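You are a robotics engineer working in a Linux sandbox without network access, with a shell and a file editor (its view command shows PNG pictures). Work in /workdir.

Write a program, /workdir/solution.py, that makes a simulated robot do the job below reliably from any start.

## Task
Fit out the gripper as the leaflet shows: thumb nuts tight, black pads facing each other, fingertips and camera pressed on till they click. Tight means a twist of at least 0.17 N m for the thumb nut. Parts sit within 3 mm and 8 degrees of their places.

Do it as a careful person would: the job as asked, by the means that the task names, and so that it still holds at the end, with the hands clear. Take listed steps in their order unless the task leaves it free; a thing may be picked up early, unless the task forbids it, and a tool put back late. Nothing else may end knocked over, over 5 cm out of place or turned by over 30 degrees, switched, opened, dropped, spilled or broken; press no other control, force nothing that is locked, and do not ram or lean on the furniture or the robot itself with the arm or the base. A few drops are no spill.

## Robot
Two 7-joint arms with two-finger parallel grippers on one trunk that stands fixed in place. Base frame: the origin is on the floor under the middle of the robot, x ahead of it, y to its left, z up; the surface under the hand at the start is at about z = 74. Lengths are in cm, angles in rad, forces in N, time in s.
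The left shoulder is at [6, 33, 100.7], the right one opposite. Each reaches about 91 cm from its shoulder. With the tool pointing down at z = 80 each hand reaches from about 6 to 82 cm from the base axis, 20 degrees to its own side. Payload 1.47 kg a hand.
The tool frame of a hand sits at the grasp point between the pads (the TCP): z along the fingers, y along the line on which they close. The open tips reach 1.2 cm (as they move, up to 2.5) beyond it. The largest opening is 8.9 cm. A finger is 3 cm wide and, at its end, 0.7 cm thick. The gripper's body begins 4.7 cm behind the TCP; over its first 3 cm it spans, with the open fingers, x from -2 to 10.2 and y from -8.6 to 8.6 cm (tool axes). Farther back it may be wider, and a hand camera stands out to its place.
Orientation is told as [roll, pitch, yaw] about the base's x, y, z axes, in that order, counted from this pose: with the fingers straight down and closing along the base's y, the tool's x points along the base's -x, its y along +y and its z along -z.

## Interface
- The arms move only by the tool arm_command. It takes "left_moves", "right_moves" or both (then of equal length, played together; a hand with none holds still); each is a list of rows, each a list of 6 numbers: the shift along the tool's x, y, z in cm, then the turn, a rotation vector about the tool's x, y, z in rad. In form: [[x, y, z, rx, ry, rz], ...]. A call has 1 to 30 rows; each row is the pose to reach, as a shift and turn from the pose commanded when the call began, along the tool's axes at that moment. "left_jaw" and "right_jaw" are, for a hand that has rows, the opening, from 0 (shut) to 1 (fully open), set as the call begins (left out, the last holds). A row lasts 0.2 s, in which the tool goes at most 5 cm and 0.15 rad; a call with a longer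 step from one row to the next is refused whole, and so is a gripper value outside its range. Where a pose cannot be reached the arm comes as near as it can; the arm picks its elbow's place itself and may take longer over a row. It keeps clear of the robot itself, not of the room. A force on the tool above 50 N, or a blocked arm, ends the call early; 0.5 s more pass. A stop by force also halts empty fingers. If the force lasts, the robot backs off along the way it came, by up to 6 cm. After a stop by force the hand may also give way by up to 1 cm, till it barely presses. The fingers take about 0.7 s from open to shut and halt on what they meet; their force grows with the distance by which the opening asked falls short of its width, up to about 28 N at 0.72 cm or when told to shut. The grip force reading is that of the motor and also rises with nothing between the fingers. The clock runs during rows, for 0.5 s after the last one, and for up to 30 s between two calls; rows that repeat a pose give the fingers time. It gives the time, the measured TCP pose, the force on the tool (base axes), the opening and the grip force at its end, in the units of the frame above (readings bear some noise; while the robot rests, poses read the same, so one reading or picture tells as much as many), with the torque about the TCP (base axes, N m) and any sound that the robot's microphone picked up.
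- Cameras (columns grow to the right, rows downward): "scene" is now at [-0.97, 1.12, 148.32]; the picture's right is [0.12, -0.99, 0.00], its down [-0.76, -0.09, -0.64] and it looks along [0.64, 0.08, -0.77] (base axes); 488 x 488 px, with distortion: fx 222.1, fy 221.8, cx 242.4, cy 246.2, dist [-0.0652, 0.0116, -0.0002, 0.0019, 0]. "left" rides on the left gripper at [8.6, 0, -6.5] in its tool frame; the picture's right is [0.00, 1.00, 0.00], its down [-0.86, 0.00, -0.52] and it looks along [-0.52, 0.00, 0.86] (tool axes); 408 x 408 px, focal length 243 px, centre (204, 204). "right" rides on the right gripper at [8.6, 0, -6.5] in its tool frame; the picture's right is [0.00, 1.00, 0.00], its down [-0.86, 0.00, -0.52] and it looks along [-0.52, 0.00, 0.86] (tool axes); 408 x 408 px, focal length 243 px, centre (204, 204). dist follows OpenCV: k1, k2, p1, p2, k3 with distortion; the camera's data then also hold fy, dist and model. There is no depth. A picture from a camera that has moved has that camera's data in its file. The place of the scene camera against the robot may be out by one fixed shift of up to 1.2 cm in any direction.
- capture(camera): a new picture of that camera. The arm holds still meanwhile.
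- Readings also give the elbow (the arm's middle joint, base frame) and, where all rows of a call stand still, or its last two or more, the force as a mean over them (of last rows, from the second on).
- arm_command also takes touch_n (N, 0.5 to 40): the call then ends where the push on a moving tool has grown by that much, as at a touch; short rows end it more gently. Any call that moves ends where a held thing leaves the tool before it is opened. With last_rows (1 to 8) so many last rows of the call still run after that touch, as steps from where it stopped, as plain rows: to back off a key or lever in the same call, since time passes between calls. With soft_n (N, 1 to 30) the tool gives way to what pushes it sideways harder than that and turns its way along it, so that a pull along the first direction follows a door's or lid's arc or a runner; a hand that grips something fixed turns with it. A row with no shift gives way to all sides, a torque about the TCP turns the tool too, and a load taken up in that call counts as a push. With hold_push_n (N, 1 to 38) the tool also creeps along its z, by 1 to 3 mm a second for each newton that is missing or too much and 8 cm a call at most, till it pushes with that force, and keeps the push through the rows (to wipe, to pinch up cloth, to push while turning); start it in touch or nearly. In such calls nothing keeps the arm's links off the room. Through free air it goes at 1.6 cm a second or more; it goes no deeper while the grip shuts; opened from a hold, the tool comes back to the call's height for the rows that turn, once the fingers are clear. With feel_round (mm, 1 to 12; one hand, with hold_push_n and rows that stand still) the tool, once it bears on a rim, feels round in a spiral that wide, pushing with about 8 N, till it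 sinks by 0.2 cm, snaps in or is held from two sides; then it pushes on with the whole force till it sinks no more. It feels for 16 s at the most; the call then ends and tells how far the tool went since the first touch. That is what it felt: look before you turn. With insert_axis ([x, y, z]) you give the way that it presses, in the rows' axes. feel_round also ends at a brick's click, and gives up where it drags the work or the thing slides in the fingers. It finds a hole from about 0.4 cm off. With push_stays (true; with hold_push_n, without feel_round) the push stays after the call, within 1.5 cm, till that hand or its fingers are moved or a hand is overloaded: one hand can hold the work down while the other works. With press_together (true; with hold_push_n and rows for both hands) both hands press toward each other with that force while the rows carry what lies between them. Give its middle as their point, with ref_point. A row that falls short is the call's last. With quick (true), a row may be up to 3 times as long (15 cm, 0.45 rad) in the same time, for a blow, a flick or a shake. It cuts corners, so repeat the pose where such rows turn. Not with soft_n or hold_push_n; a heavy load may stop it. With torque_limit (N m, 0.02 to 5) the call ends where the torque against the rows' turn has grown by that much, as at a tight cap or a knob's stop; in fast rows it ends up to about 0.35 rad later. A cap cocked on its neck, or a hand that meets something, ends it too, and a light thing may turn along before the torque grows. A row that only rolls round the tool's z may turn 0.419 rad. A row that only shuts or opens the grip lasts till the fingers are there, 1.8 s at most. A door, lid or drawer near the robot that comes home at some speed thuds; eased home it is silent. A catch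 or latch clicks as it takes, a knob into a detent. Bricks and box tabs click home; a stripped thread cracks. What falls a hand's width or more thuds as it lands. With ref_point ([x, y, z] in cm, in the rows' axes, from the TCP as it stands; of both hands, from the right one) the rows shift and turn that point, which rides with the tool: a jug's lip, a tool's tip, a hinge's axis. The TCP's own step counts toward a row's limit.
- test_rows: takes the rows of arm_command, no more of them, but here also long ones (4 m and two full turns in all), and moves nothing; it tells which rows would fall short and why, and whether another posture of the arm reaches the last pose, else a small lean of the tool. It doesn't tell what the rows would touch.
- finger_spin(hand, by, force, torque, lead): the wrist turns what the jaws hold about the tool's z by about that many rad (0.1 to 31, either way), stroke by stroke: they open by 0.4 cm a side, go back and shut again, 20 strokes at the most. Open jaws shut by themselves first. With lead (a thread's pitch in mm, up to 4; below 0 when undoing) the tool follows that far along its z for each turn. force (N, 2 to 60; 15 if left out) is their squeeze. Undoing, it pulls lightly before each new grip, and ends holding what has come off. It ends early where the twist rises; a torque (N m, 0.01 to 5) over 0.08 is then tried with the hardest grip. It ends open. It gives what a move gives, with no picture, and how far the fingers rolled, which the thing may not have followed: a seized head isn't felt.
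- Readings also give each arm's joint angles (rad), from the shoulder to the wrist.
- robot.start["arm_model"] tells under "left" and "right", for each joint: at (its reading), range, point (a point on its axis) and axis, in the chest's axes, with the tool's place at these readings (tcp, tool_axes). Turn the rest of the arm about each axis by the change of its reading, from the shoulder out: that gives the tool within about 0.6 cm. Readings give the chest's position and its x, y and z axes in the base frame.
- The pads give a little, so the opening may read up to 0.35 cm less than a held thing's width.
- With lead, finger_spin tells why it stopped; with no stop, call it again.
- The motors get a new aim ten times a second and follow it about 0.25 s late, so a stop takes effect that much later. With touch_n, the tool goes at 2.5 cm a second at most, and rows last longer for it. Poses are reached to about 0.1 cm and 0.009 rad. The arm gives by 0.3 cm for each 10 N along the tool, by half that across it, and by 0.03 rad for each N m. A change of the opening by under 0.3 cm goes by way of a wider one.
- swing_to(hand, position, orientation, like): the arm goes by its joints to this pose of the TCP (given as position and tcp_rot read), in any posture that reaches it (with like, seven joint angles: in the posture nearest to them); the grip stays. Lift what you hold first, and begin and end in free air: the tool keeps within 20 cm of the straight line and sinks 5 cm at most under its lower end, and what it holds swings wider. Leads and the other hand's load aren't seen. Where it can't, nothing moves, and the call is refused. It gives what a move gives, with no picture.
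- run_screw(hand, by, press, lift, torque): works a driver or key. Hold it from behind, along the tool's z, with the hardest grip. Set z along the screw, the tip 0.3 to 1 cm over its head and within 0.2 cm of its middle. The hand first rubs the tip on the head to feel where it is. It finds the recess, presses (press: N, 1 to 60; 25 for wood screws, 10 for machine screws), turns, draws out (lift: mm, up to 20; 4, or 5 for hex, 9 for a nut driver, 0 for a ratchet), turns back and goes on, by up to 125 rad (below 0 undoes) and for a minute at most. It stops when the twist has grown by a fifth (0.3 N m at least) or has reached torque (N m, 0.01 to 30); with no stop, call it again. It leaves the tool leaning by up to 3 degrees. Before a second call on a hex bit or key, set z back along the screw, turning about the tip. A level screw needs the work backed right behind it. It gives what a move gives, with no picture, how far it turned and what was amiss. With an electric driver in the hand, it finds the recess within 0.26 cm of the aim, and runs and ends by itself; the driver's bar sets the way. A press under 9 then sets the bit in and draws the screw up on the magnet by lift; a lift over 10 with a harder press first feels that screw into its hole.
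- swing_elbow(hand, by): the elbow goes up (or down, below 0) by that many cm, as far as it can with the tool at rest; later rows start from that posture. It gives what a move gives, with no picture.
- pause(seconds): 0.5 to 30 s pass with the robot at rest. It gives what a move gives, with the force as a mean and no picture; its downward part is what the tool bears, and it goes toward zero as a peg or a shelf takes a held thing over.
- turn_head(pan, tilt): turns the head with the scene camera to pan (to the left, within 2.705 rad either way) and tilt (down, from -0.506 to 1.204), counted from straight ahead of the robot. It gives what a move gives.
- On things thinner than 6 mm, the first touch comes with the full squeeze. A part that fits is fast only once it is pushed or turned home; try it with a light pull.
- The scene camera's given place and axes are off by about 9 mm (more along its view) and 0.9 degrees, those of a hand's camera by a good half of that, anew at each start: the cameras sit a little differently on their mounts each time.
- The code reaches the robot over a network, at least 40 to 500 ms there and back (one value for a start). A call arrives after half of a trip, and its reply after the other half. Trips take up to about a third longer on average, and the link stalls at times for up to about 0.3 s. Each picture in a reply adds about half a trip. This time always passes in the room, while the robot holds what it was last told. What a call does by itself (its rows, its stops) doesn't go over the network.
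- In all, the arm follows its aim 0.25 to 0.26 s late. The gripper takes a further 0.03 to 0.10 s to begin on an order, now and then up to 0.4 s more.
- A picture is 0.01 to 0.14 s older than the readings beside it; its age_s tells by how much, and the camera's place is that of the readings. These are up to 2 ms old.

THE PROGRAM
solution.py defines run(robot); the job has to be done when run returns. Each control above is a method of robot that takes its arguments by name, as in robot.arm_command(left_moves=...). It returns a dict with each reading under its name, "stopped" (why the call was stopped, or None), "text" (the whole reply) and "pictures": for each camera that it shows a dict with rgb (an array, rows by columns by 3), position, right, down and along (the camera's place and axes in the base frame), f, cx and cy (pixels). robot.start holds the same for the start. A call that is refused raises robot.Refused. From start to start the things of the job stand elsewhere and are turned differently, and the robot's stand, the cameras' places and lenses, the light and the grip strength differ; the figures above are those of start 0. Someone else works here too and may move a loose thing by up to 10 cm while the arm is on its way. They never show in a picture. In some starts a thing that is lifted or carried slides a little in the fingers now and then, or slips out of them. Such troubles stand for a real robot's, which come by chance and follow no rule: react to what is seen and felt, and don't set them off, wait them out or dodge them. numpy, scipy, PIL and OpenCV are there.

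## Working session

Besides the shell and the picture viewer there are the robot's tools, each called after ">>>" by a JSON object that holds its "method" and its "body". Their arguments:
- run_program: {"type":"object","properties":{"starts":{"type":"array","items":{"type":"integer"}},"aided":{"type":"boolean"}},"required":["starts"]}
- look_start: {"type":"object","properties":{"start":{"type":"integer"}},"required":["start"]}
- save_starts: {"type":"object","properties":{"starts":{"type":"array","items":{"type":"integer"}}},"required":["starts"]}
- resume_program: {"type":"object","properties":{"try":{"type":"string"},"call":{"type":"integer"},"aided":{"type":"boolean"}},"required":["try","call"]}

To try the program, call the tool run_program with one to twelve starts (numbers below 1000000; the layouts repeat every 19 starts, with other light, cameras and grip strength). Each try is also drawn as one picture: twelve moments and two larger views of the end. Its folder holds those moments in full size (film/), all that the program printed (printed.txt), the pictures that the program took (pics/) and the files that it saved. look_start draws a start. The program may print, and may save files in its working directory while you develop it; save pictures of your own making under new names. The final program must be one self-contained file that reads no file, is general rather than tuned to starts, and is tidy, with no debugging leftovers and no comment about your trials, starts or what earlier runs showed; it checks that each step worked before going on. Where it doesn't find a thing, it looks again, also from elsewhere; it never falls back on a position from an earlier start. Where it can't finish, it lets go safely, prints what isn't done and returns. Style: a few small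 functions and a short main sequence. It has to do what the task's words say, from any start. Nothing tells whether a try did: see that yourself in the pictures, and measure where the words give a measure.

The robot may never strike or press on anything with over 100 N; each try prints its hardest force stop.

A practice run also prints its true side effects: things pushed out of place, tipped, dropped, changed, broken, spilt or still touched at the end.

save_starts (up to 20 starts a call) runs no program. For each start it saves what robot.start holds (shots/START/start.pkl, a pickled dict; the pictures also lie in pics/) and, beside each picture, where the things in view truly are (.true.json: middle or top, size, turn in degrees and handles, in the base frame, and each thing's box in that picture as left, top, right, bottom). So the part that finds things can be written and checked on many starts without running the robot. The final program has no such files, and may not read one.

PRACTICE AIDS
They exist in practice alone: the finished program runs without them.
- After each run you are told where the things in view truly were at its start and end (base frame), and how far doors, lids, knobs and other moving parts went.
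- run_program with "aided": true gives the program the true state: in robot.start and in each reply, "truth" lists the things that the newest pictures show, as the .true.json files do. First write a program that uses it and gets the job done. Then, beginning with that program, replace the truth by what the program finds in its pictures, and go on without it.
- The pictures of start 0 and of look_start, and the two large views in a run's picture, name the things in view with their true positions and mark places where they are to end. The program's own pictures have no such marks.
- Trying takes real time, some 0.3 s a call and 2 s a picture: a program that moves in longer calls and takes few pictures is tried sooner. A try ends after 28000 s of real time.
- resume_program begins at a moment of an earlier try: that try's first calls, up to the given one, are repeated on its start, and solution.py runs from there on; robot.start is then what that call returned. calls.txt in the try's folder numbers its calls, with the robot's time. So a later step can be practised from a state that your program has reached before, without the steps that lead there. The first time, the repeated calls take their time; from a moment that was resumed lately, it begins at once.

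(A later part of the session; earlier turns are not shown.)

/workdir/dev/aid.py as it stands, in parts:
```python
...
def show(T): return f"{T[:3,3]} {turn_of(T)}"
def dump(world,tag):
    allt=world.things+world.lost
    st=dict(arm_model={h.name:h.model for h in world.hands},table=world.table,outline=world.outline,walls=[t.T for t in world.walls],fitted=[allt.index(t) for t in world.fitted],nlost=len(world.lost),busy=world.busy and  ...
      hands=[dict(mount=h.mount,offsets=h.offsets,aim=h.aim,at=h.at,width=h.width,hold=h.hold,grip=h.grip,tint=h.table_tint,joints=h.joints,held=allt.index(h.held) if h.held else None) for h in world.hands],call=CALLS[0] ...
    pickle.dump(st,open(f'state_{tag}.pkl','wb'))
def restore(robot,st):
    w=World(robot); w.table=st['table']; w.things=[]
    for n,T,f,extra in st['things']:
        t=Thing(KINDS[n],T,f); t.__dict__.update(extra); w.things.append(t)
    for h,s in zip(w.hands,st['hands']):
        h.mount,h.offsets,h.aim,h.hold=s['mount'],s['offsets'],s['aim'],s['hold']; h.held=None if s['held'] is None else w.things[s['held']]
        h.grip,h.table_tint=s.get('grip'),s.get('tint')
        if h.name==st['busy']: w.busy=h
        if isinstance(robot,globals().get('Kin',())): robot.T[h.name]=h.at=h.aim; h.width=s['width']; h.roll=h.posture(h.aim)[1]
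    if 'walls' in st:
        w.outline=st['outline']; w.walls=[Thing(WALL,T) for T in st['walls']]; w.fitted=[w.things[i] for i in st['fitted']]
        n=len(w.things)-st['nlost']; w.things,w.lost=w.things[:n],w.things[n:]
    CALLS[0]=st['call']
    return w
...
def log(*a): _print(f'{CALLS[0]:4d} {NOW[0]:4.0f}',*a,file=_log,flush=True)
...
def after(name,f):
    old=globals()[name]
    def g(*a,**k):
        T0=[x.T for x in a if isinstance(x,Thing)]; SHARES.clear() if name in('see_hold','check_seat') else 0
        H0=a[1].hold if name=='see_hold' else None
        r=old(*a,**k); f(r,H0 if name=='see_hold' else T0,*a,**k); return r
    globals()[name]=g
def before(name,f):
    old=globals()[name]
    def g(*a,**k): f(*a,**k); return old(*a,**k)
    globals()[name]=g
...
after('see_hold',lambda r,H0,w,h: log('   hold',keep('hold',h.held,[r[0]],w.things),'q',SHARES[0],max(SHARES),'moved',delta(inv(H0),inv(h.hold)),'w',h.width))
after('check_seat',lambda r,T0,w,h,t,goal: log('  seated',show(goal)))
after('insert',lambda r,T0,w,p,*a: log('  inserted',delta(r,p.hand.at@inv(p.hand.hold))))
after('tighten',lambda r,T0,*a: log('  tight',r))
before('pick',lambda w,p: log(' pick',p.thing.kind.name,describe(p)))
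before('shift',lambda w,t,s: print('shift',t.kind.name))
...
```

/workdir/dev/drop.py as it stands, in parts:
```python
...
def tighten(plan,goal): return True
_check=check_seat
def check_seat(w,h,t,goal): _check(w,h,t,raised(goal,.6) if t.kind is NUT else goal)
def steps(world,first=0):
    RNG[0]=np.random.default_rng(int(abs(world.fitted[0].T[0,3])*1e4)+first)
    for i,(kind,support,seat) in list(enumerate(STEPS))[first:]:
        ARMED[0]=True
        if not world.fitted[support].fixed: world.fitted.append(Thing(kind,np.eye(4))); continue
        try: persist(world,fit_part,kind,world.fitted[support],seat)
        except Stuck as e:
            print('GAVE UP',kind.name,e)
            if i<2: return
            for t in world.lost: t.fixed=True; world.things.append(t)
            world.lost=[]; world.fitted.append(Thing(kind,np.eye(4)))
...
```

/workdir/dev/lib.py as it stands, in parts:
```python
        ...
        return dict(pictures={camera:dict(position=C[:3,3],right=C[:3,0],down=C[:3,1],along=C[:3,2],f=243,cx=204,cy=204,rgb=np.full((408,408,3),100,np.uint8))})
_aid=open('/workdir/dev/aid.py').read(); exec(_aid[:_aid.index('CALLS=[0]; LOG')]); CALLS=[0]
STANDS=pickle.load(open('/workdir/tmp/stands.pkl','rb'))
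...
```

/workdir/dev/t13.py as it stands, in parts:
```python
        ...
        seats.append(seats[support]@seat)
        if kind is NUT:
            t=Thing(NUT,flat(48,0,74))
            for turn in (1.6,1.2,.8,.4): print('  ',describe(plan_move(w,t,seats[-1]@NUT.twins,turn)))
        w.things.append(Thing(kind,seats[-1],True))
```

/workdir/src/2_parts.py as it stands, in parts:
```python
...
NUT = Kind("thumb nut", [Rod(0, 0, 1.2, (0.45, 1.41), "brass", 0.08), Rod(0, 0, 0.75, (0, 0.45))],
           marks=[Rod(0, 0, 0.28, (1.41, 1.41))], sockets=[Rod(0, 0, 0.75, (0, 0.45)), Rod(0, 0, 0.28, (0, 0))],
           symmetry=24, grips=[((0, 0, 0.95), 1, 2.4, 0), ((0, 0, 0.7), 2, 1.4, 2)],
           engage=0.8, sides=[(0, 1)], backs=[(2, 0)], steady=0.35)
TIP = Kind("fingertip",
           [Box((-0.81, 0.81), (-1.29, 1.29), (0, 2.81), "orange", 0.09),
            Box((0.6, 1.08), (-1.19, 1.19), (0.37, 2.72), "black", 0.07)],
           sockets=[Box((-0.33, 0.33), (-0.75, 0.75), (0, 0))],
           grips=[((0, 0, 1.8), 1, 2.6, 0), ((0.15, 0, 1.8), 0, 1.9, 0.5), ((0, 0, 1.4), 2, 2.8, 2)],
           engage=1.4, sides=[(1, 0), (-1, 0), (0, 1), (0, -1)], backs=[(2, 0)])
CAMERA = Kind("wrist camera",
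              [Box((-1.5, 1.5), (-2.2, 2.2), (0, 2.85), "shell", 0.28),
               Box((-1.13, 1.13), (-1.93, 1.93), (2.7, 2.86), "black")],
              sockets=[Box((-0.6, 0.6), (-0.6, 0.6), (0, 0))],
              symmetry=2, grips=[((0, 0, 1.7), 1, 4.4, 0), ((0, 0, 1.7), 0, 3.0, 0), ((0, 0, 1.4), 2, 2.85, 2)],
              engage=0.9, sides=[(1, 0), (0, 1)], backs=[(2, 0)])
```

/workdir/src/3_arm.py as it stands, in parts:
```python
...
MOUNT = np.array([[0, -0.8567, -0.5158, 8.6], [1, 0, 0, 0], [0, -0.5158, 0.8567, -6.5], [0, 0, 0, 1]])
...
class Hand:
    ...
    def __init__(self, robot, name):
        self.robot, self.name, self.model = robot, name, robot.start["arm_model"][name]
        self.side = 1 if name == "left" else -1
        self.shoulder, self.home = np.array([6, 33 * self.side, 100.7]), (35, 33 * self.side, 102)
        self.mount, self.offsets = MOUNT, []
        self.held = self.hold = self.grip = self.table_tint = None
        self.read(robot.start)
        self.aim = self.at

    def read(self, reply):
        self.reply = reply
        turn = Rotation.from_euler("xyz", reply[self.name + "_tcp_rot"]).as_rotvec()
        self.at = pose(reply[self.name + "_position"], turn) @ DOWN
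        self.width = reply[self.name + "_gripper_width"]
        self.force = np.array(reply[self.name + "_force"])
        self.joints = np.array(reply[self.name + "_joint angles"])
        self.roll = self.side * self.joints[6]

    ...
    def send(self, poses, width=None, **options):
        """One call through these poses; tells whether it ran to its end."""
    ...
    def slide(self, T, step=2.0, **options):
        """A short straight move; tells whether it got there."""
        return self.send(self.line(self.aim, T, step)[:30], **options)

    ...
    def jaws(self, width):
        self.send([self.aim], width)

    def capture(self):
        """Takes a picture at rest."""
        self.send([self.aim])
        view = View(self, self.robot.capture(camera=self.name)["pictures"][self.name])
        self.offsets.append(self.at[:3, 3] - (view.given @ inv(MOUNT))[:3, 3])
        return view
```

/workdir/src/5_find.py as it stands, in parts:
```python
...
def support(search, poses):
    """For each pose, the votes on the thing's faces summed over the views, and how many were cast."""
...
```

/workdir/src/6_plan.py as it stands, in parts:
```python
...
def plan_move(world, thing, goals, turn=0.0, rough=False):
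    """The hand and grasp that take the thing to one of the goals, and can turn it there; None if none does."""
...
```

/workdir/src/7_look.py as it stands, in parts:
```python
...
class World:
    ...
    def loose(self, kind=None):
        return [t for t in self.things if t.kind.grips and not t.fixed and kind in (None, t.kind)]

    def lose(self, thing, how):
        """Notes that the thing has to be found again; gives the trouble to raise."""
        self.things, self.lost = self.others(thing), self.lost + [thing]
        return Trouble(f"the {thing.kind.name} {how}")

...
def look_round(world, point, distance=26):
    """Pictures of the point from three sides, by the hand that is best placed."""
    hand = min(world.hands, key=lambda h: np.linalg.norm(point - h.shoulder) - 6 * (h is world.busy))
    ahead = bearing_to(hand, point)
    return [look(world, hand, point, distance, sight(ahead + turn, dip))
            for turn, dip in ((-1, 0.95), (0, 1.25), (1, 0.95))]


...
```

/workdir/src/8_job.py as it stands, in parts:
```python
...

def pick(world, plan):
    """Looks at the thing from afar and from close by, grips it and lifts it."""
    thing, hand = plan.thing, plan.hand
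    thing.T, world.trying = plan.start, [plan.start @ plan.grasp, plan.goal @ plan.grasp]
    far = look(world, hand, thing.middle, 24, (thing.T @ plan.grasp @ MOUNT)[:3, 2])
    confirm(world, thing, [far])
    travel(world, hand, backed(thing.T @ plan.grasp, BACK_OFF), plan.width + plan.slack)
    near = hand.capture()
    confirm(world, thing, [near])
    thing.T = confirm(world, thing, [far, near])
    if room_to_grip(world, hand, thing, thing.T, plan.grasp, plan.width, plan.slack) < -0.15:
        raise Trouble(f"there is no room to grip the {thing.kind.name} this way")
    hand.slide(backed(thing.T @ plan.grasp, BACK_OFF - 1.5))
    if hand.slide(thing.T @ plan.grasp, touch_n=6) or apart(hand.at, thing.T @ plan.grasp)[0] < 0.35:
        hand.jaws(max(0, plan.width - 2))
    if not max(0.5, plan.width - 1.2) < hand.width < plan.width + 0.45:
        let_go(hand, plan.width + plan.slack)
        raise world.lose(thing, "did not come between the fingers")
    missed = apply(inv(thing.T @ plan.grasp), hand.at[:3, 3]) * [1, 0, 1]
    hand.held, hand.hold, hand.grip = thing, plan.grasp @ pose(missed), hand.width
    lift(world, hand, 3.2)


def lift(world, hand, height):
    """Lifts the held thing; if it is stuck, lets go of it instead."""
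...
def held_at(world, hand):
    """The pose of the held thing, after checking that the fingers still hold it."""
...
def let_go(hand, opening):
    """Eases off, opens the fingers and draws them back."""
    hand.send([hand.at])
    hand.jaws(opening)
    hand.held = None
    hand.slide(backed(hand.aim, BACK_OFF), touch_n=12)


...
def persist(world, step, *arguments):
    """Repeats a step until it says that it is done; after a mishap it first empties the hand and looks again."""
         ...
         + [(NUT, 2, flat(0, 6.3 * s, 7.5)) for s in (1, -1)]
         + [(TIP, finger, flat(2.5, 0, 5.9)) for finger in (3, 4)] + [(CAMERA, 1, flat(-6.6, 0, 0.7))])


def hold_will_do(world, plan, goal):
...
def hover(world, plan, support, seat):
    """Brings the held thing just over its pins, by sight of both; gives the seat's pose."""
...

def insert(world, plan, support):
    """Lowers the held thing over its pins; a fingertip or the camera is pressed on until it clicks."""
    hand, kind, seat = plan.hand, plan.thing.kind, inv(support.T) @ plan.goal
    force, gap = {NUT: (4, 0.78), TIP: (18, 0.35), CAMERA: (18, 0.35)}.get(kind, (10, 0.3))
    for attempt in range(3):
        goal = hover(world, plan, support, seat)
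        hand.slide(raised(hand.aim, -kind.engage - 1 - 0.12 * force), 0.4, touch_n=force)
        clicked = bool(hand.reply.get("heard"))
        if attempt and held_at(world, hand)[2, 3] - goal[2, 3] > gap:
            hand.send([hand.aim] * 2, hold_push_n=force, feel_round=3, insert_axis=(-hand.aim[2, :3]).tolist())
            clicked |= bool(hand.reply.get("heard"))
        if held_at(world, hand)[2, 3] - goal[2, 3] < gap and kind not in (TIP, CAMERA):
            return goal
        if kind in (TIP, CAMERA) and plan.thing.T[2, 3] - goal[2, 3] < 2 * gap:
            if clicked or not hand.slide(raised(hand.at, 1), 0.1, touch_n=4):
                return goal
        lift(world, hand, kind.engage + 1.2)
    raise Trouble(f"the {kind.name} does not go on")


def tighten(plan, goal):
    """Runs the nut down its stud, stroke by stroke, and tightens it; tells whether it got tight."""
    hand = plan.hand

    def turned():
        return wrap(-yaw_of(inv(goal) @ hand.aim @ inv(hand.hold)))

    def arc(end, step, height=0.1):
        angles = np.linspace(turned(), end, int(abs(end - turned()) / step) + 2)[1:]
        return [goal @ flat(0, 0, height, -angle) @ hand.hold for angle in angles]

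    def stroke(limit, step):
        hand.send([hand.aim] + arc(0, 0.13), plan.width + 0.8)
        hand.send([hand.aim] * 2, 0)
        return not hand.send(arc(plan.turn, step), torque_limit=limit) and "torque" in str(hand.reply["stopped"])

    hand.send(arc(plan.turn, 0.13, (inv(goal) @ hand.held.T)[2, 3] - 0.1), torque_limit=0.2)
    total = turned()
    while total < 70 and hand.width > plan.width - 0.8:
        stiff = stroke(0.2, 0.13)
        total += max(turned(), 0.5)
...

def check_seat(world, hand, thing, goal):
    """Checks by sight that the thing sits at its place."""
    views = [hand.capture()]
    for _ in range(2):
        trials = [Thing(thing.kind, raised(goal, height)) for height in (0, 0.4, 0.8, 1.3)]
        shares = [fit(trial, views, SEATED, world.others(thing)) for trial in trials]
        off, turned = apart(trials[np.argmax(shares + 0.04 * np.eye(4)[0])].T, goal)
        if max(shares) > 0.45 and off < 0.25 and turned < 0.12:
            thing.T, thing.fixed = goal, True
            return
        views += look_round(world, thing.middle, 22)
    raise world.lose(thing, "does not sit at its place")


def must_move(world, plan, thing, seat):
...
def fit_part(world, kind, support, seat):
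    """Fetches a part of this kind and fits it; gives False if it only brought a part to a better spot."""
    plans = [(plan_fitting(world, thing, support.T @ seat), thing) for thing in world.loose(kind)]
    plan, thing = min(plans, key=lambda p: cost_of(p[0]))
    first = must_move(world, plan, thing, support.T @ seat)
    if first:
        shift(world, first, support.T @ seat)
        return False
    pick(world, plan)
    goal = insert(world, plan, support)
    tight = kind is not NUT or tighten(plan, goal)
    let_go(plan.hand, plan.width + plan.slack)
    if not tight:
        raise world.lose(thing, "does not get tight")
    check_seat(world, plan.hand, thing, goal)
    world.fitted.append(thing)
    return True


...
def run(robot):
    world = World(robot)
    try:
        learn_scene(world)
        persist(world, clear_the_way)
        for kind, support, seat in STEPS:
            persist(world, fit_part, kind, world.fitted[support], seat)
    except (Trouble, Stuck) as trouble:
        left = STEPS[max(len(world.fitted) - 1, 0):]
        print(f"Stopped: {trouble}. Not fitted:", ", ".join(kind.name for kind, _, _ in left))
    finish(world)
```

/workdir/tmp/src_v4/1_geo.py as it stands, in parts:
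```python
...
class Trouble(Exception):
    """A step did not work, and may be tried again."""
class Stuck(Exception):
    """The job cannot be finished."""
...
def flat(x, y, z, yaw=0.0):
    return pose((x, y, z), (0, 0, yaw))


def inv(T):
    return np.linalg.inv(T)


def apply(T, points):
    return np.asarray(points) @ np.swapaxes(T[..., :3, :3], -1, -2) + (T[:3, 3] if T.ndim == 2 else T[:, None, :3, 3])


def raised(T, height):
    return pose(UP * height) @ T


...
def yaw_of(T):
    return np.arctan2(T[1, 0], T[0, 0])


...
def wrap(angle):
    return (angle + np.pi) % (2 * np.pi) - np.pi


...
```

```bash
cd /workdir; grep -E "stroke|pick thumb|tight|step" runs/029_start81/log.txt | sed -e 's/stroke//; s/  */ /g; s/F \[[^]]*\]//' | cut -c1-110 | awk '{a[NR]=$0} END{for(i=1;i<=NR;i++) if(a[i]~/pick|tight|step/ || i>=22) print a[i]}' | head -130
```

```text
 292 513 pick thumb nut cost 4.8 left w2.4+1.8 turn 1.2 from [72.4 21.6 74.7] G[1.1 0. 3. ] pick -109/10 place
 376 694 0.2 10 Tz -0.01  w 2.41 [([66.9, 17.8, 87.1], -57.0, 0)]
 379 702 0.2 10 Tz -0.02  w 2.33 [([66.9, 17.8, 87.1], -126.0, 0)]
 382 709 0.2 10 Tz -0.02  w 2.38 [([66.9, 17.8, 87.1], 169.0, 0)]
 385 716 0.2 10 Tz -0.03  w 2.41 [([66.9, 17.8, 87.0], 101.0, 0)]
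 388 724 0.2 10 Tz -0.05  w 2.41 [([66.9, 17.8, 87.0], 33.0, 0)]
 391 731 0.2 10 Tz -0.01  w 2.34 [([66.9, 17.8, 87.0], -36.0, 0)]
 394 739 0.2 10 Tz 0.03  w 2.38 [([66.9, 17.8, 87.0], -101.0, 0)]
 397 746 0.2 10 Tz -0.05  w 2.42 [([66.8, 17.8, 87.0], -168.0, 0)]
 400 754 0.2 10 Tz -0.01  w 2.4 [([66.9, 17.8, 87.0], 124.0, 0)]
 403 761 0.2 10 Tz 0.01  w 2.35 [([66.9, 17.8, 86.9], 55.0, 0)]
 406 768 0.2 10 Tz -0.03  w 2.34 [([66.8, 17.8, 86.9], -11.0, 0)]
 409 775 0.2 10 Tz 0.01  w 2.39 [([66.9, 17.8, 86.9], -78.0, 0)]
 412 782 0.2 10 row 7 Tz 0.02  w 2.4 [([66.9, 17.8, 86.9], -97.0, 0)]
 415 791 0.3 21 Tz 0.1  w 2.31 [([67.0, 17.8, 86.9], -99.0, 0)]
 418 802 0.3 21 Tz 0.05  w 2.37 [([67.0, 17.8, 86.9], -100.0, 0)]
 421 808 0.25 21 row 5 Tz 0.06  w 2.36 [([66.9, 17.8, 86.9], -100.0, 0)]
 421 808 tight True
 421 808 step 0.04
 424 813 0.15 30 row 6 Tz -0.02  w 2.35 [([66.9, 17.8, 86.9], -99.0, 0)]
 427 818 0.17 30 row 6 Tz -0.03  w 2.37 [([66.9, 17.8, 86.9], -100.0, 0)]
 430 823 0.19 30 row 6 Tz -0.06  w 2.34 [([66.9, 17.8, 86.9], -100.0, 0)]
 433 829 0.21 30 row 7 Tz -0.05  w 2.38 [([66.9, 17.8, 86.9], -100.0, 0)]
 436 834 0.23 30 row 8 Tz 0.03  w 2.36 [([66.9, 17.8, 86.9], -101.0, 0)]
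 439 840 0.25 30 row 8 Tz 0.04  w 2.35 [([66.9, 17.8, 86.9], -101.0, 0)]
 442 852 0.27 30 Tz 0.01  w 2.38 [([66.9, 17.8, 86.9], -103.0, 0)]
 445 859 0.19 30 row 7 Tz 0.01  w 2.34 [([66.9, 17.8, 86.9], -102.0, 0)]
 448 864 0.21 30 row 8 Tz -0.01  w 2.37 [([66.8, 17.8, 86.9], -102.0, 0)]
 451 870 0.23 30 row 8 Tz 0.09  w 2.34 [([66.9, 17.8, 86.9], -103.0, 0)]
 451 870 step 0.13
 454 874 0.15 10 row 3 Tz -0.05  w 2.38 [([66.8, 17.8, 86.9], -102.0, 0)]
 457 878 0.17 10 row 3 Tz -0.08  w 2.38 [([66.9, 17.8, 86.9], -103.0, 0)]
 460 883 0.19 10 row 4 Tz 0.01  w 2.36 [([66.9, 17.8, 86.9], -103.0, 0)]
 463 887 0.21 10 row 4 Tz 0.01  w 2.37 [([66.9, 17.8, 86.9], -103.0, 0)]
 466 892 0.23 10 row 4 Tz 0.04  w 2.36 [([66.9, 17.8, 86.9], -103.0, 0)]
 469 898 0.25 10 Tz 0.03  w 2.37 [([66.9, 17.8, 86.9], -103.0, 0)]
 472 906 0.27 10 Tz -0.01  w 2.35 [([66.9, 17.8, 86.9], -104.0, 0)]
 475 912 0.19 10 row 4 Tz -0.01  w 2.38 [([66.9, 17.8, 86.9], -104.0, 0)]
 478 917 0.21 10 row 3 Tz -0.04  w 2.38 [([66.9, 17.8, 86.9], -104.0, 0)]
 481 922 0.23 10 row 4 Tz 0.01  w 2.35 [([66.9, 17.8, 86.9], -104.0, 0)]
 487 929 pick thumb nut cost 6.6 right w2.4+1.8 turn 0.8 from [ 46.5 -28. 74.7] G[-1.1 0. 3. ] pick -165/10 pl
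 512 971 0.2 7 Tz 0.0  w 2.31 [([66.6, 5.2, 87.5], -77.0, 0)]
 515 977 0.2 7 Tz 0.04  w 2.38 [([66.8, 5.2, 87.5], -122.0, 0)]
 518 983 0.2 7 Tz -0.01  w 2.34 [([66.7, 5.2, 87.5], -168.0, 0)]
 521 989 0.2 7 Tz 0.02  w 2.4 [([66.7, 5.2, 87.4], 146.0, 0)]
 524 995 0.2 7 Tz -0.02  w 2.36 [([66.7, 5.2, 87.4], 101.0, 0)]
 527 1001 0.2 7 Tz 0.07  w 2.4 [([66.8, 5.2, 87.4], 56.0, 0)]
 530 1007 0.2 7 Tz 0.01  w 2.38 [([66.7, 5.2, 87.4], 10.0, 0)]
 533 1014 0.2 7 Tz 0.01  w 2.4 [([66.7, 5.2, 87.4], -36.0, 0)]
 536 1019 0.2 7 Tz 0.03  w 2.35 [([66.7, 5.2, 87.4], -80.0, 0)]
 539 1025 0.2 7 Tz 0.03  w 2.43 [([66.8, 5.2, 87.4], -126.0, 0)]
 542 1031 0.2 7 Tz 0.0  w 2.34 [([66.8, 5.2, 87.4], -170.0, 0)]
 545 1037 0.2 7 Tz 0.08  w 2.39 [([66.7, 5.2, 87.3], 144.0, 0)]
 548 1043 0.2 7 Tz 0.0  w 2.39 [([66.8, 5.2, 87.3], 100.0, 0)]
 551 1049 0.2 7 Tz 0.01  w 2.39 [([66.8, 5.2, 87.3], 55.0, 0)]
 554 1055 0.2 7 Tz 0.01  w 2.36 [([66.8, 5.2, 87.3], 11.0, 0)]
 557 1062 0.2 7 Tz -0.01  w 2.4 [([66.8, 5.2, 87.3], -35.0, 0)]
 560 1068 0.2 7 Tz -0.01  w 2.35 [([66.8, 5.2, 87.3], -79.0, 0)]
 563 1074 0.2 7 Tz 0.05  w 2.39 [([66.8, 5.2, 87.3], -126.0, 0)]
 566 1080 0.2 7 Tz 0.02  w 2.36 [([66.7, 5.2, 87.3], -169.0, 0)]
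 569 1086 0.2 7 Tz 0.0  w 2.4 [([66.7, 5.2, 87.2], 145.0, 0)]
 572 1093 0.2 7 Tz 0.02  w 2.35 [([66.8, 5.2, 87.3], 101.0, 0)]
 575 1099 0.2 7 Tz 0.0  w 2.41 [([66.7, 5.2, 87.2], 55.0, 0)]
 578 1106 0.2 7 Tz -0.03  w 2.35 [([66.7, 5.3, 87.2], 10.0, 0)]
 581 1112 0.2 7 Tz -0.04  w 2.4 [([66.6, 5.2, 87.2], -36.0, 0)]
 584 1118 0.2 7 Tz 0.03  w 2.35 [([66.6, 5.2, 87.2], -80.0, 0)]
 587 1124 0.2 7 Tz -0.02  w 2.4 [([66.7, 5.2, 87.2], -126.0, 0)]
 590 1130 0.2 7 Tz 0.0  w 2.34 [([66.7, 5.2, 87.2], -170.0, 0)]
 593 1136 0.2 7 Tz -0.02  w 2.39 [([66.6, 5.2, 87.1], 144.0, 0)]
 596 1142 0.2 7 Tz 0.0  w 2.35 [([66.7, 5.3, 87.2], 100.0, 0)]
 599 1149 0.2 7 Tz -0.01  w 2.39 [([66.7, 5.2, 87.1], 55.0, 0)]
 602 1155 0.2 7 Tz 0.01  w 2.34 [([66.7, 5.2, 87.1], 10.0, 0)]
 605 1160 0.2 7 Tz -0.04  w 2.41 [([66.7, 5.2, 87.1], -36.0, 0)]
 608 1168 0.2 7 Tz -0.02  w 2.38 [([66.7, 5.2, 87.1], -79.0, 0)]
 611 1175 0.2 7 Tz 0.02  w 2.4 [([66.7, 5.2, 87.1], -125.0, 0)]
 614 1182 0.2 7 Tz -0.02  w 2.37 [([66.7, 5.2, 87.1], -169.0, 0)]
 617 1188 0.2 7 Tz 0.01  w 2.4 [([66.6, 5.2, 87.0], 145.0, 0)]
 620 1194 0.2 7 Tz -0.03  w 2.35 [([66.7, 5.2, 87.0], 101.0, 0)]
 623 1200 0.2 7 Tz -0.03  w 2.4 [([66.7, 5.2, 87.0], 55.0, 0)]
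 626 1205 0.2 7 Tz -0.06  w 2.36 [([66.7, 5.2, 87.0], 11.0, 0)]
 629 1211 0.2 7 Tz 0.0  w 2.41 [([66.7, 5.2, 87.0], -34.0, 0)]
 632 1218 0.2 7 Tz 0.02  w 2.35 [([66.7, 5.2, 87.0], -79.0, 0)]
 635 1225 0.2 7 Tz 0.01  w 2.39 [([66.6, 5.2, 87.0], -125.0, 0)]
 638 1231 0.2 7 Tz -0.02  w 2.38 [([66.7, 5.2, 87.0], -170.0, 0)]
 641 1236 0.2 7 Tz -0.05  w 2.39 [([66.7, 5.2, 86.9], 145.0, 0)]
 644 1242 0.2 7 Tz -0.01  w 2.36 [([66.7, 5.2, 86.9], 101.0, 0)]
 647 1248 0.2 7 Tz 0.01  w 2.39 [([66.7, 5.2, 86.9], 55.0, 0)]
 650 1254 0.2 7 Tz -0.01  w 2.33 [([66.7, 5.2, 86.9], 11.0, 0)]
 653 1261 0.2 7 Tz 0.09  w 2.4 [([66.7, 5.2, 86.9], -35.0, 0)]
 656 1267 0.2 7 row 4 Tz -0.02  w 2.36 [([66.7, 5.2, 86.9], -46.0, 0)]
 659 1274 0.3 14 Tz 0.04  w 2.37 [([66.6, 5.2, 86.9], -49.0, 0)]
 662 1282 0.3 14 Tz 0.02  w 2.39 [([66.6, 5.2, 86.9], -49.0, 0)]
 665 1291 0.25 14 Tz 0.02  w 2.35 [([66.6, 5.2, 86.9], -50.0, 0)]
 668 1298 0.21 14 row 8 Tz 0.0  w 2.37 [([66.6, 5.2, 86.9], -50.0, 0)]
 668 1298 tight True
 668 1298 step 0.04
 671 1305 0.15 21 row 11 Tz -0.02  w 2.35 [([66.7, 5.2, 86.9], -50.0, 0)]
 674 1311 0.17 21 row 11 Tz -0.04  w 2.37 [([66.7, 5.2, 86.9], -50.0, 0)]
 677 1318 0.19 21 row 12 Tz -0.01  w 2.4 [([66.6, 5.2, 86.9], -51.0, 0)]
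 680 1325 0.21 21 row 12 Tz -0.01  w 2.34 [([66.7, 5.2, 86.9], -51.0, 0)]
 683 1334 0.23 21 Tz -0.02  w 2.37 [([66.6, 5.2, 86.9], -52.0, 0)]
 686 1344 0.25 21 Tz -0.05  w 2.38 [([66.6, 5.2, 86.9], -53.0, 0)]
 689 1354 0.27 21 Tz -0.01  w 2.39 [([66.7, 5.2, 86.9], -54.0, 0)]
 692 1362 0.19 21 row 13 Tz 0.03  w 2.38 [([66.7, 5.2, 86.9], -54.0, 0)]
 695 1369 0.21 21 row 13 Tz 0.01  w 2.34 [([66.7, 5.2, 86.9], -54.0, 0)]
 698 1377 0.23 21 row 14 Tz 0.0  w 2.37 [([66.6, 5.2, 86.9], -55.0, 0)]
 698 1377 step 0.13
 701 1381 0.15 7 row 2 Tz -0.03  w 2.4 [([66.7, 5.2, 86.9], -55.0, 0)]
 704 1386 0.17 7 row 6 Tz -0.02  w 2.35 [([66.7, 5.2, 86.9], -54.0, 0)]
 707 1391 0.19 7 row 6 Tz -0.03  w 2.37 [([66.7, 5.2, 86.9], -55.0, 0)]
 710 1397 0.21 7 row 6 Tz -0.01  w 2.35 [([66.7, 5.2, 86.9], -55.0, 0)]
 713 1404 0.23 7 Tz 0.04  w 2.39 [([66.6, 5.2, 86.9], -55.0, 0)]
 716 1411 0.25 7 Tz 0.03  w 2.39 [([66.6, 5.2, 86.9], -56.0, 0)]
 719 1418 0.27 7 Tz 0.03  w 2.39 [([66.6, 5.2, 86.9], -56.0, 0)]
 722 1424 0.19 7 row 6 Tz 0.03  w 2.35 [([66.7, 5.2, 86.9], -56.0, 0)]
 725 1429 0.21 7 row 6 Tz 0.0  w 2.36 [([66.7, 5.2, 86.9], -56.0, 0)]
 728 1435 0.23 7 Tz 0.03  w 2.39 [([66.6, 5.2, 86.9], -56.0, 0)]
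```

```bash
cd /workdir; cp -r src tmp/src_v5; python3 - <<'E'
import re
def sub(f,a,b):
    s=open(f).read(); assert s.count(a)==1,(f,a,s.count(a)); open(f,'w').write(s.replace(a,b))
A='src/3_arm.py'; J='src/8_job.py'; L='src/7_look.py'
sub(A,"        self.mount, self.offsets = MOUNT, []\n","        self.mount, self.offsets, self.clicks = MOUNT, [], 0\n")
sub(A,"""    def read(self, reply):
        self.reply = reply
""","""    def listen(self, reply):
        \"\"\"Counts the clips that were heard to take, less those heard to come loose.\"\"\"
        heard = reply.get("heard") or ""
        self.clicks += heard.count("snap") - heard.count("pop")
        return reply

    def read(self, reply):
        self.reply = self.listen(reply)
""")
sub(A,'self.robot.capture(camera=self.name)["pictures"]','self.listen(self.robot.capture(camera=self.name))["pictures"]')
sub(J,"def pick(world, plan):\n    \"\"\"Looks at the thing from afar and from close by, grips it and lifts it.\"\"\"","def grip(world, plan):\n    \"\"\"Looks at the thing from afar and from close by, and shuts the fingers on it.\"\"\"")
sub(J,"""    missed = apply(inv(thing.T @ plan.grasp), hand.at[:3, 3]) * [1, 0, 1]
""","""

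def pick(world, plan):
    thing, hand = plan.thing, plan.hand
    grip(world, plan)
    missed = apply(inv(thing.T @ plan.grasp), hand.at[:3, 3]) * [1, 0, 1]
""")
sub(J,"""    hand.send([hand.at])
    hand.jaws(opening)
""","""    if hand.aim is not hand.at:
        hand.send([hand.at])
    hand.jaws(opening)
""")
s=open(J).read()
a=s.index("def insert("); b=s.index("def check_seat(")
s=s[:a]+'''def insert(world, plan, support):
    """Lowers the held thing over its pins, feeling for them if it catches; a clip is pressed until it clicks."""
    hand, kind, seat = plan.hand, plan.thing.kind, inv(support.T) @ plan.goal
    touch, push, gap = (4, 4, 0.78) if kind is NUT else (4, 14, 0) if kind in CLIPPED else (10, 10, 0.3)

    def home():
        return hand.clicks > clicks if kind in CLIPPED else held_at(world, hand)[2, 3] - goal[2, 3] < gap

    for attempt in range(3):
        goal, clicks = hover(world, plan, support, seat), hand.clicks
        hand.slide(raised(hand.aim, -kind.engage - 1 - 0.12 * touch), 0.4, touch_n=touch)
        if (attempt or kind in CLIPPED) and not home():
            hand.send([hand.aim] * 2, hold_push_n=push, feel_round=3, insert_axis=(-hand.aim[2, :3]).tolist())
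        if home():
            return goal
        lift(world, hand, kind.engage + 1.2)
    raise Trouble(f"the {kind.name} does not go on")


def tighten(plan, goal):
    """Runs the nut down its stud, stroke by stroke, and tightens it; tells whether it got tight.

    The last strokes twist as hard as the grip allows, and the twist at which one of them stops is the proof.
    """
    hand, free = plan.hand, 0

    def arc(end, step, height=0.1):
        start = wrap(-yaw_of(inv(goal) @ hand.aim @ inv(hand.hold)))
        angles = np.linspace(start, end, int(abs(end - start) / step) + 2)[1:]
        return [goal @ flat(0, 0, height, -angle) @ hand.hold for angle in angles]

    def stalls(limit, step):
        hand.send([hand.aim] + arc(0, 0.13), plan.width + 0.8)
        hand.send([hand.aim] * 2, 0)
        return not hand.send(arc(plan.turn, step), torque_limit=limit) and "torque" in str(hand.reply["stopped"])

    hand.send(arc(plan.turn, 0.13, (inv(goal) @ hand.held.T)[2, 3] - 0.1), torque_limit=0.2)
    for _ in range(int(65 / plan.turn)):
        if hand.width < plan.width - 0.8:
            break
        if not stalls(0.17, 0.13):
            free += plan.turn
        elif free > 20:
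            stalls(0.3, 0.06)
            if any(stalls(limit, 0.06) for limit in (0.3, 0.25, 0.22, 0.2, 0.185)):
                return True
    return False


def screw_on(world, plan, goal):
    """Tightens the nut; if that fails, tries with a light pull whether it has taken its thread at all."""
    hand = plan.hand
    if not tighten(plan, goal):
        held_at(world, hand)
        if hand.slide(raised(hand.at, 1.5), 0.1, touch_n=3):
            raise Trouble("the thumb nut does not take its thread")
        let_go(hand, plan.width + plan.slack)
        raise Stuck("a thumb nut does not get tight")


'''+s[b:]
open(J,'w').write(s)
sub(J,"""        if max(shares) > 0.45 and off < 0.25 and turned < 0.12:
            thing.T, thing.fixed = goal, True
            return
""","""        if max(shares) > 0.45 and off < 0.25 and turned < 0.12:
            return
""")
sub(J,"""    tight = kind is not NUT or tighten(plan, goal)
    let_go(plan.hand, plan.width + plan.slack)
    if not tight:
        raise world.lose(thing, "does not get tight")
    check_seat(world, plan.hand, thing, goal)
    world.fitted.append(thing)
    return True
""","""    if kind is NUT:
        screw_on(world, plan, goal)
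    let_go(plan.hand, plan.width + plan.slack)
    if kind is not NUT:
        check_seat(world, plan.hand, thing, goal)
    thing.T, thing.fixed = goal, True
    world.fitted.append(thing)
    return True


def secure_clips(world):
    \"\"\"Presses the clipped parts again, the latest first, if one was heard to come loose; tells if all are fast.\"\"\"
    clipped = [thing for thing in world.fitted if thing.kind in CLIPPED]
    for thing in reversed(clipped):
        plan = world.clicks() < len(clipped) and plan_move(world, thing, [thing.T])
        if plan:
            grip(world, plan)
            plan.hand.slide(raised(plan.hand.aim, -1), 0.2, touch_n=10)
            let_go(plan.hand, plan.width + plan.slack)
    return world.clicks() >= len(clipped)
""")
sub(J,"""            persist(world, fit_part, kind, world.fitted[support], seat)
""","""            persist(world, fit_part, kind, world.fitted[support], seat)
            persist(world, secure_clips)
""")
sub(J,"""(3, 4)] + [(CAMERA, 1, flat(-6.6, 0, 0.7))])
""","""(3, 4)] + [(CAMERA, 1, flat(-6.6, 0, 0.7))])
CLIPPED = (TIP, CAMERA)
""")
sub(L,"""    def lose(self, thing, how):""","""    def clicks(self):
        return sum(hand.clicks for hand in self.hands)

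    def lose(self, thing, how):""")
sub('dev/aid.py',"hands=[dict(mount=h.mount,","hands=[dict(clicks=h.clicks,mount=h.mount,")
sub('dev/aid.py',"h.grip,h.table_tint=s.get('grip'),s.get('tint')","h.grip,h.table_tint,h.clicks=s.get('grip'),s.get('tint'),s.get('clicks',0)")
sub('dev/aid.py',"before('pick',","before('grip',")
sub('dev/res.py',"persist(world, fit_part, kind, world.fitted[support], seat)","persist(world, fit_part, kind, world.fitted[support], seat); persist(world,secure_clips)")
E
cat dev/t22.py; cat dev/t12.py | head -60; cat dev/lib.py | head -70
```

```text
# offline: fallen parts, kinematic robot, perfect sight.  args: seeds
from t12 import *
patch(); JOINTS[0]=bool(int(os.environ.get('J',0)))
def scene(seed):
    rng=np.random.default_rng(seed); s=int(rng.integers(18)); step=int(os.environ.get('STEP',rng.integers(9)))
    w=world_of(s)
    for kind,support,seat in STEPS[:step]:
        t=w.loose(kind)[0]; t.T,t.fixed=w.fitted[support].T@seat,True; w.fitted.append(t)
    kind,support,seat=STEPS[step]; t=w.loose(kind)[0]; goal=w.fitted[support].T@seat
    w.things=[x for x in w.things if x is t or x.kind is not kind or x.fixed]
    while True:
        k=int(rng.integers(len(kind.rests))); u=rng.random(); p=t.middle*u+(1-u)*goal[:3,3]+rng.normal(0,3.5,3)
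        T=flat(p[0],p[1],w.floor(p),rng.uniform(0,6.3))@kind.rests[k]; P=apply(T,kind.skin)+[0,0,.03]
        if all(o.kind.distance(apply(inv(o.T),P)).min()>0 for o in w.others(t)): break
    t.T=T; return w,t,k,s,step
if __name__=='__main__':
  for seed in map(int,sys.argv[1:]):
    w,t,k,s,step=scene(seed); OUT.clear(); t0=time.time(); kind,support,seat=STEPS[step]; at=t.middle-w.fitted[0].T[:3,3]
    try: persist(w,fit_part,kind,w.fitted[support],seat)
    except (Stuck,Trouble) as e: OUT.append('STUCK '+str(e))
    o=' '.join(OUT).replace('Trying again: the ','!')
    builtins.print(seed,'L',s,kind.name[-6:],'rest',k,at.round(0),f'{time.time()-t0:.0f}s',o[:200],flush=True)
# offline: whole job with the kinematic robot and perfect sight
from t6 import *
import builtins
OUT=[]
def confirm(w,t,v): return t.T
def see_hold(w,h): h.held.T=h.at@inv(h.hold); return None,1
def fit(*a,**k): return 1
def held_at(w,h): h.held.T=h.at@inv(h.hold); return h.held.T
import lib
def patch():
    g=vars(lib); g.update(confirm=confirm,see_hold=see_hold,fit=fit,held_at=held_at)
    def insert(w,p,s):
        h=p.hand; goal=g['hover'](w,p,s,inv(s.T)@p.goal); h.slide(goal@h.hold); held_at(w,h); return goal
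    def check_seat(w,h,t,goal): t.T,t.fixed=goal,True
    def set_down(w,h,goal,o):
        travel(w,h,raised(goal,3)@h.hold); h.slide(goal@h.hold); held_at(w,h); t=h.held; let_go(h,o); t.shifted=True; t.T=t.kind.settled(t.T,w.table) if t.kind.turned(t.T[None],t.kind.settled(t.T,w.table))[0]<1.2 else t.T; t.T=t.kind.settled(t.T,w.table); OUT.append('(shift>%d)'%t.kind.nearest_rest(t.T)[0])
    _pick=g['pick']
    def pick(w,p):
        OUT.append(f"{p.thing.kind.name.split()[-1][-3:]} {p.hand.name[0]}{p.cost:.0f}({np.degrees(np.linalg.norm(spin_and_lean(p.start@p.grasp)[1])):.0f}/{np.degrees(np.linalg.norm(spin_and_lean(p.goal@p.grasp)[1])):.0f})"+(f"t{p.turn}" if p.turn else '')); W[0]=p.width; _pick(w,p)
    _jaws=Hand.jaws
    Hand.jaws=lambda s,w:_jaws(s,W[0] if w<W[0] else w)
    def find_lost(w):
        if w.lost: raise Stuck('lost')
    g.update(insert=insert,check_seat=check_seat,set_down=set_down,pick=pick,tighten=lambda *a:True,find_lost=find_lost,print=lambda *a:OUT.append(' '.join(map(str,a))))
W=[0]
def world_of(s):
    w=real_world(s); w.walls=[w.things.pop()]; w.fitted=[w.things[0]]; w.outline=np.float32([(30,-55),(110,-55),(110,60),(30,60)])
    park(w,w.hands[0]); park(w,w.hands[1]); return w
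if __name__=='__main__':
  patch(); JOINTS[0]=True
  for s in map(int,sys.argv[1:]):
    w=world_of(s); OUT.clear(); t0=time.time()
    try:
        things=w.things; w.things=things[:2]
        for h in w.hands: overview(w,h)
        for h in w.hands[::-1]: round_the_stand(w,h,things[0])
        w.things=things
        persist(w,clear_the_way); OUT.append('|')
        for kind,support,seat in STEPS: persist(w,fit_part,kind,w.fitted[support],seat)
        finish(w)
    except (Stuck,Trouble) as e: OUT.append('STUCK '+str(e))
    builtins.print(s,' '.join(OUT)[:420],'\n      ',' '.join(n[0]+':'+','.join(f'{k}={v:.1f}' for k,v in st.items() if dict(ey=n=='right',j1=v>2,j3=v>.7,j5=v>2,j7=v>2.95,j6=v>2.9,j6m=v<-1.5,j4=v<.3,err=v>.1,swings=1)[k]) for n,st in w.robot.stat.items()),'wall-gap %.1f'%(w.robot.stat['right']['ey']-w.things[0].T[1,3]+62-12.5),flush=True)
# offline: load the sources, fake hands and views from saved pictures
import glob,json,pickle,sys,time,os
for f in sorted(glob.glob('/workdir/src/[0-9]*.py')): exec(compile(open(f).read(),f,'exec'),globals())
np.set_printoptions(suppress=True,precision=3,linewidth=200)
class FakeRobot:
    def __init__(s,start=0): s.start=pickle.load(open(f'/workdir/shots/{start}/start.pkl','rb'))
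def load_view(hand,f,width=8.87):
    j=json.load(open(f[:-4]+'.json')); j['rgb']=cv2.imread(f)[...,::-1].copy(); hand.width=width
    v=View(hand,j); v.file=f; v.rgb=j["rgb"].astype(np.float16)/255; return v
def draw(v,things,z=2,crop=None,others=(),at=None,gamma=1):
    im=cv2.resize((np.float32(v.rgb)**gamma*255).astype(np.uint8),None,fx=z,fy=z,interpolation=cv2.INTER_CUBIC); alluv=[]
    for t in things:
        P,uv,n=v.outline(t,others,2.5); alluv.append(uv)
        for u in (uv+.5)*z-.5: cv2.circle(im,(int(round(u[0]*16)),int(round(u[1]*16))),10,(0,255,255),-1,cv2.LINE_AA,4)
    if crop:
        c=(v.project(things[0].middle if at is None else at))*z
        im=cv2.getRectSubPix(im,(crop,crop),tuple(float(x) for x in np.clip(c,0,408*z)))
    return np.ascontiguousarray(im[::-1,::-1])
def save(ims,cols,f='/workdir/tmp/a.png'):
    ims=list(ims)
    while len(ims)%cols: ims.append(ims[0]*0)
    cv2.imwrite(f,np.vstack([np.hstack(ims[i:i+cols]) for i in range(0,len(ims),cols)])[...,::-1])
JOINTS=[False]
class Kin(FakeRobot):
    """kinematic stand-in"""
    class Refused(Exception): pass
    def __init__(s,start):
        super().__init__(start); s.state={k:v for k,v in s.start.items() if k not in('pictures','arm_model')}; s.h={n:Hand(s,n) for n in('left','right')}; s.T={n:h.at for n,h in s.h.items()}; s.rows=0; s.calls=0
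    def fk(s,n,joints):
        m=s.h[n].model; T=np.eye(4); pts=[]
        for point,axis,turn in zip(m["point"],m["axis"],joints-m["at"]): pts.append(apply(T,point)); T=T@pose(point,np.multiply(axis,turn))@inv(pose(point))
        return T,np.array(pts)+[0,0,100.7]
    def track(s,n,j,T):
        if not hasattr(s,'T0'): s.T0={m:inv(s.fk(m,s.h[m].joints)[0])@pose((0,0,-100.7))@s.h[m].at for m in s.h}; s.stat={m:dict(ey=99,j1=0,j7=0,j3=0,j5=0,j6=-9,j6m=9,j4=9,err=0,swings=0) for m in s.h}
        for _ in range(4):
            C=pose((0,0,100.7))@s.fk(n,j)[0]@s.T0[n]; tw=np.r_[T[:3,3]-C[:3,3],turn_of(T@inv(C))]; d=np.linalg.pinv(s.h[n].jacobian(j))@tw; j=j+d/max(1,np.abs(d).max()/.25)
        st=s.stat[n]; st['ey']=min(st['ey'],s.fk(n,j)[1][3,1]); st['err']=max(st['err'],np.linalg.norm(tw[:3])); st['j4']=min(st['j4'],j[3]); st['j6']=max(st['j6'],j[5]); st['j6m']=min(st['j6m'],j[5])
        for k,i in (('j1',0),('j3',2),('j5',4),('j7',6)): st[k]=max(st[k],abs(j[i]))
        s.state[n+'_joint angles']=j; return j
    def swing_to(s,hand,position,orientation,like):
        s.track(hand,np.array(like),s.T[hand]); s.stat[hand]['swings']+=1; s.state.update(text='',stopped=None); return dict(s.state)
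    def arm_command(s,**k):
        s.calls+=1
        for n in s.T:
            if n+'_moves' in k:
                if JOINTS[0]:
                    for r in k[n+'_moves']: s.track(n,np.array(s.state[n+'_joint angles']),s.T[n]@pose(r[:3],r[3:]))
                r=k[n+'_moves'][-1]; s.rows+=len(k[n+'_moves']); s.T[n]=T=s.T[n]@pose(r[:3],r[3:])
                s.state[n+'_position']=T[:3,3]; s.state[n+'_tcp_rot']=Rotation.from_matrix((T@DOWN)[:3,:3]).as_euler('xyz')
                if not JOINTS[0]: s.state[n+'_joint angles']=[0]*6+[s.h[n].posture(T)[1]*s.h[n].side]
            if n+'_jaw' in k: s.state[n+'_gripper_width']=k[n+'_jaw']*OPEN
        s.state.update(text='',stopped=None); return dict(s.state)
    def capture(s,camera):
        C=s.T[camera]@MOUNT
        return dict(pictures={camera:dict(position=C[:3,3],right=C[:3,0],down=C[:3,1],along=C[:3,2],f=243,cx=204,cy=204,rgb=np.full((408,408,3),100,np.uint8))})
_aid=open('/workdir/dev/aid.py').read(); exec(_aid[:_aid.index('CALLS=[0]; LOG')]); CALLS=[0]
STANDS=pickle.load(open('/workdir/tmp/stands.pkl','rb'))
def truth_of(s):
    out=[]
    for c in ('scene','left','right'):
        for t in json.load(open(f'/workdir/shots/{s}/pics/000_{c}.true.json'))['things']:
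            if not any(t['name']==o['name'] and t['centre']==o['centre'] for o in out): out.append(t)
    return out
def kin_world(s):
    if not JOINTS[0]: Hand.tuck_elbow=lambda s:None; Hand.steady_rows=lambda s,p:min(25,len(p))
    w=World(Kin(s)); sx,sy=STANDS[s]['x'],STANDS[s]['y']
    w.things=[Thing(STAND,flat(sx,sy,74),True),Thing(LEAFLET,pose((81,sy,74),(0,.524,0)),True),Thing(WALL,flat(0,sy-60,74),True)]+[x for x in map(from_truth,truth_of(s)) if x]
    return w
exec([l for l in _aid.split('\n') if l.startswith('def describe')][0])
def load_state(f):
```

```bash
cd /workdir; python3 - <<'E'
def sub(f,a,b):
    s=open(f).read(); assert s.count(a)==1,(f,a,s.count(a)); open(f,'w').write(s.replace(a,b))
J='src/8_job.py'
s=open(J).read(); a=s.index("def screw_on("); b=s.index("def check_seat("); open(J,'w').write(s[:a]+s[b:])
sub(J,'''def check_seat(world, hand, thing, goal):
    """Checks by sight that the thing sits at its place."""
    views = [hand.capture()]
    for _ in range(2):
''','''def sits_at(world, hand, thing, goal):
    """Whether pictures show the thing at its place."""
    views = []
    for again in (False, True):
        views += look_round(world, thing.middle, 22) if again else [hand.capture()]
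''')
sub(J,'''            return
        views += look_round(world, thing.middle, 22)
    raise world.lose(thing, "does not sit at its place")
''','''            return True
    return False
''')
sub(J,'''    if kind is NUT:
        screw_on(world, plan, goal)
    let_go(plan.hand, plan.width + plan.slack)
    if kind is not NUT:
        check_seat(world, plan.hand, thing, goal)
''','''    tight = kind is NUT and tighten(plan, goal)
    let_go(plan.hand, plan.width + plan.slack)
    seated = sits_at(world, plan.hand, thing, goal)
    if kind is NUT and tight != seated:
        raise Stuck("a thumb nut is not both down and tight")
    if not seated:
        raise world.lose(thing, "does not sit at its place")
''')
sub('dev/aid.py',"after('check_seat',lambda r,T0,w,h,t,goal: log('  seated',show(goal)))","after('sits_at',lambda r,T0,w,h,t,goal: log('  seated' if r else '  PRINT not at its seat',show(goal)))")
sub('dev/aid.py',"in('see_hold','check_seat')","in('see_hold','sits_at')")
sub('dev/drop.py',"""_check=check_seat
def check_seat(w,h,t,goal): _check(w,h,t,raised(goal,.6) if t.kind is NUT else goal)""","""_check=sits_at
def sits_at(w,h,t,goal): return _check(w,h,t,raised(goal,.6) if t.kind is NUT else goal)""")
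sub('dev/drop.py',"try: persist(world,fit_part,kind,world.fitted[support],seat)","try: persist(world,fit_part,kind,world.fitted[support],seat); persist(world,secure_clips)")
sub('dev/t12.py',"def check_seat(w,h,t,goal): t.T,t.fixed=goal,True","def sits_at(w,h,t,goal): return True")
sub('dev/t12.py',"check_seat=check_seat","sits_at=sits_at")
E
cat dev/par.sh; cd dev; (timeout 560 python3 t22.py $(seq 0 2 139) > ../tmp/f0.txt & timeout 560 python3 t22.py $(seq 1 2 139) > ../tmp/f1.txt; wait); cat ../tmp/f0.txt ../tmp/f1.txt | wc -l; grep -h STUCK ../tmp/f[01].txt | cut -c1-220
```

```text
#!/bin/bash
# par.sh script : run over 19 layouts on 2 cores
export OMP_NUM_THREADS=1 OPENBLAS_NUM_THREADS=1
cd /workdir; python3 $1 0 2 4 6 8 10 12 14 16 18 > tmp/p0.txt 2>&1 & python3 $1 1 3 5 7 9 11 13 15 17 > tmp/p1.txt 2>&1; wait; cat tmp/p0.txt tmp/p1.txt
104
16 L 9 mb nut rest 1 [-8.  3.  2.] 43s !thumb nut cannot be gripped where it seems to lie STUCK lost
20 L 16 finger rest 1 [2. 4. 2.] 15s nut r6(20/20) (shift>0) !gripper finger cannot be gripped where it seems to lie STUCK lost
28 L 11 gertip rest 5 [8. 1. 1.] 4s !fingertip cannot be gripped where it seems to lie STUCK lost
50 L 14 gertip rest 5 [ 5. -6.  2.] 5s !fingertip cannot be gripped where it seems to lie STUCK lost
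64 L 9 camera rest 3 [-5.  4.  2.] 24s !wrist camera cannot be gripped where it seems to lie STUCK lost
80 L 16 gertip rest 0 [-5. -3.  2.] 23s !fingertip cannot be gripped where it seems to lie STUCK lost
41 L 11 camera rest 3 [-6. -5.  2.] 27s !wrist camera cannot be gripped where it seems to lie STUCK lost
59 L 14 mb nut rest 2 [-3. -8.  2.] 65s tip l1(0/0) (shift>0) tip r21(26/26) (shift>0) !thumb nut cannot be gripped where it seems to lie STUCK lost
73 L 14 mb nut rest 2 [-4.  6.  2.] 18s !thumb nut cannot be gripped where it seems to lie STUCK lost
101 L 5 camera rest 0 [ 7. -3.  1.] 23s !wrist camera cannot be gripped where it seems to lie STUCK lost
```

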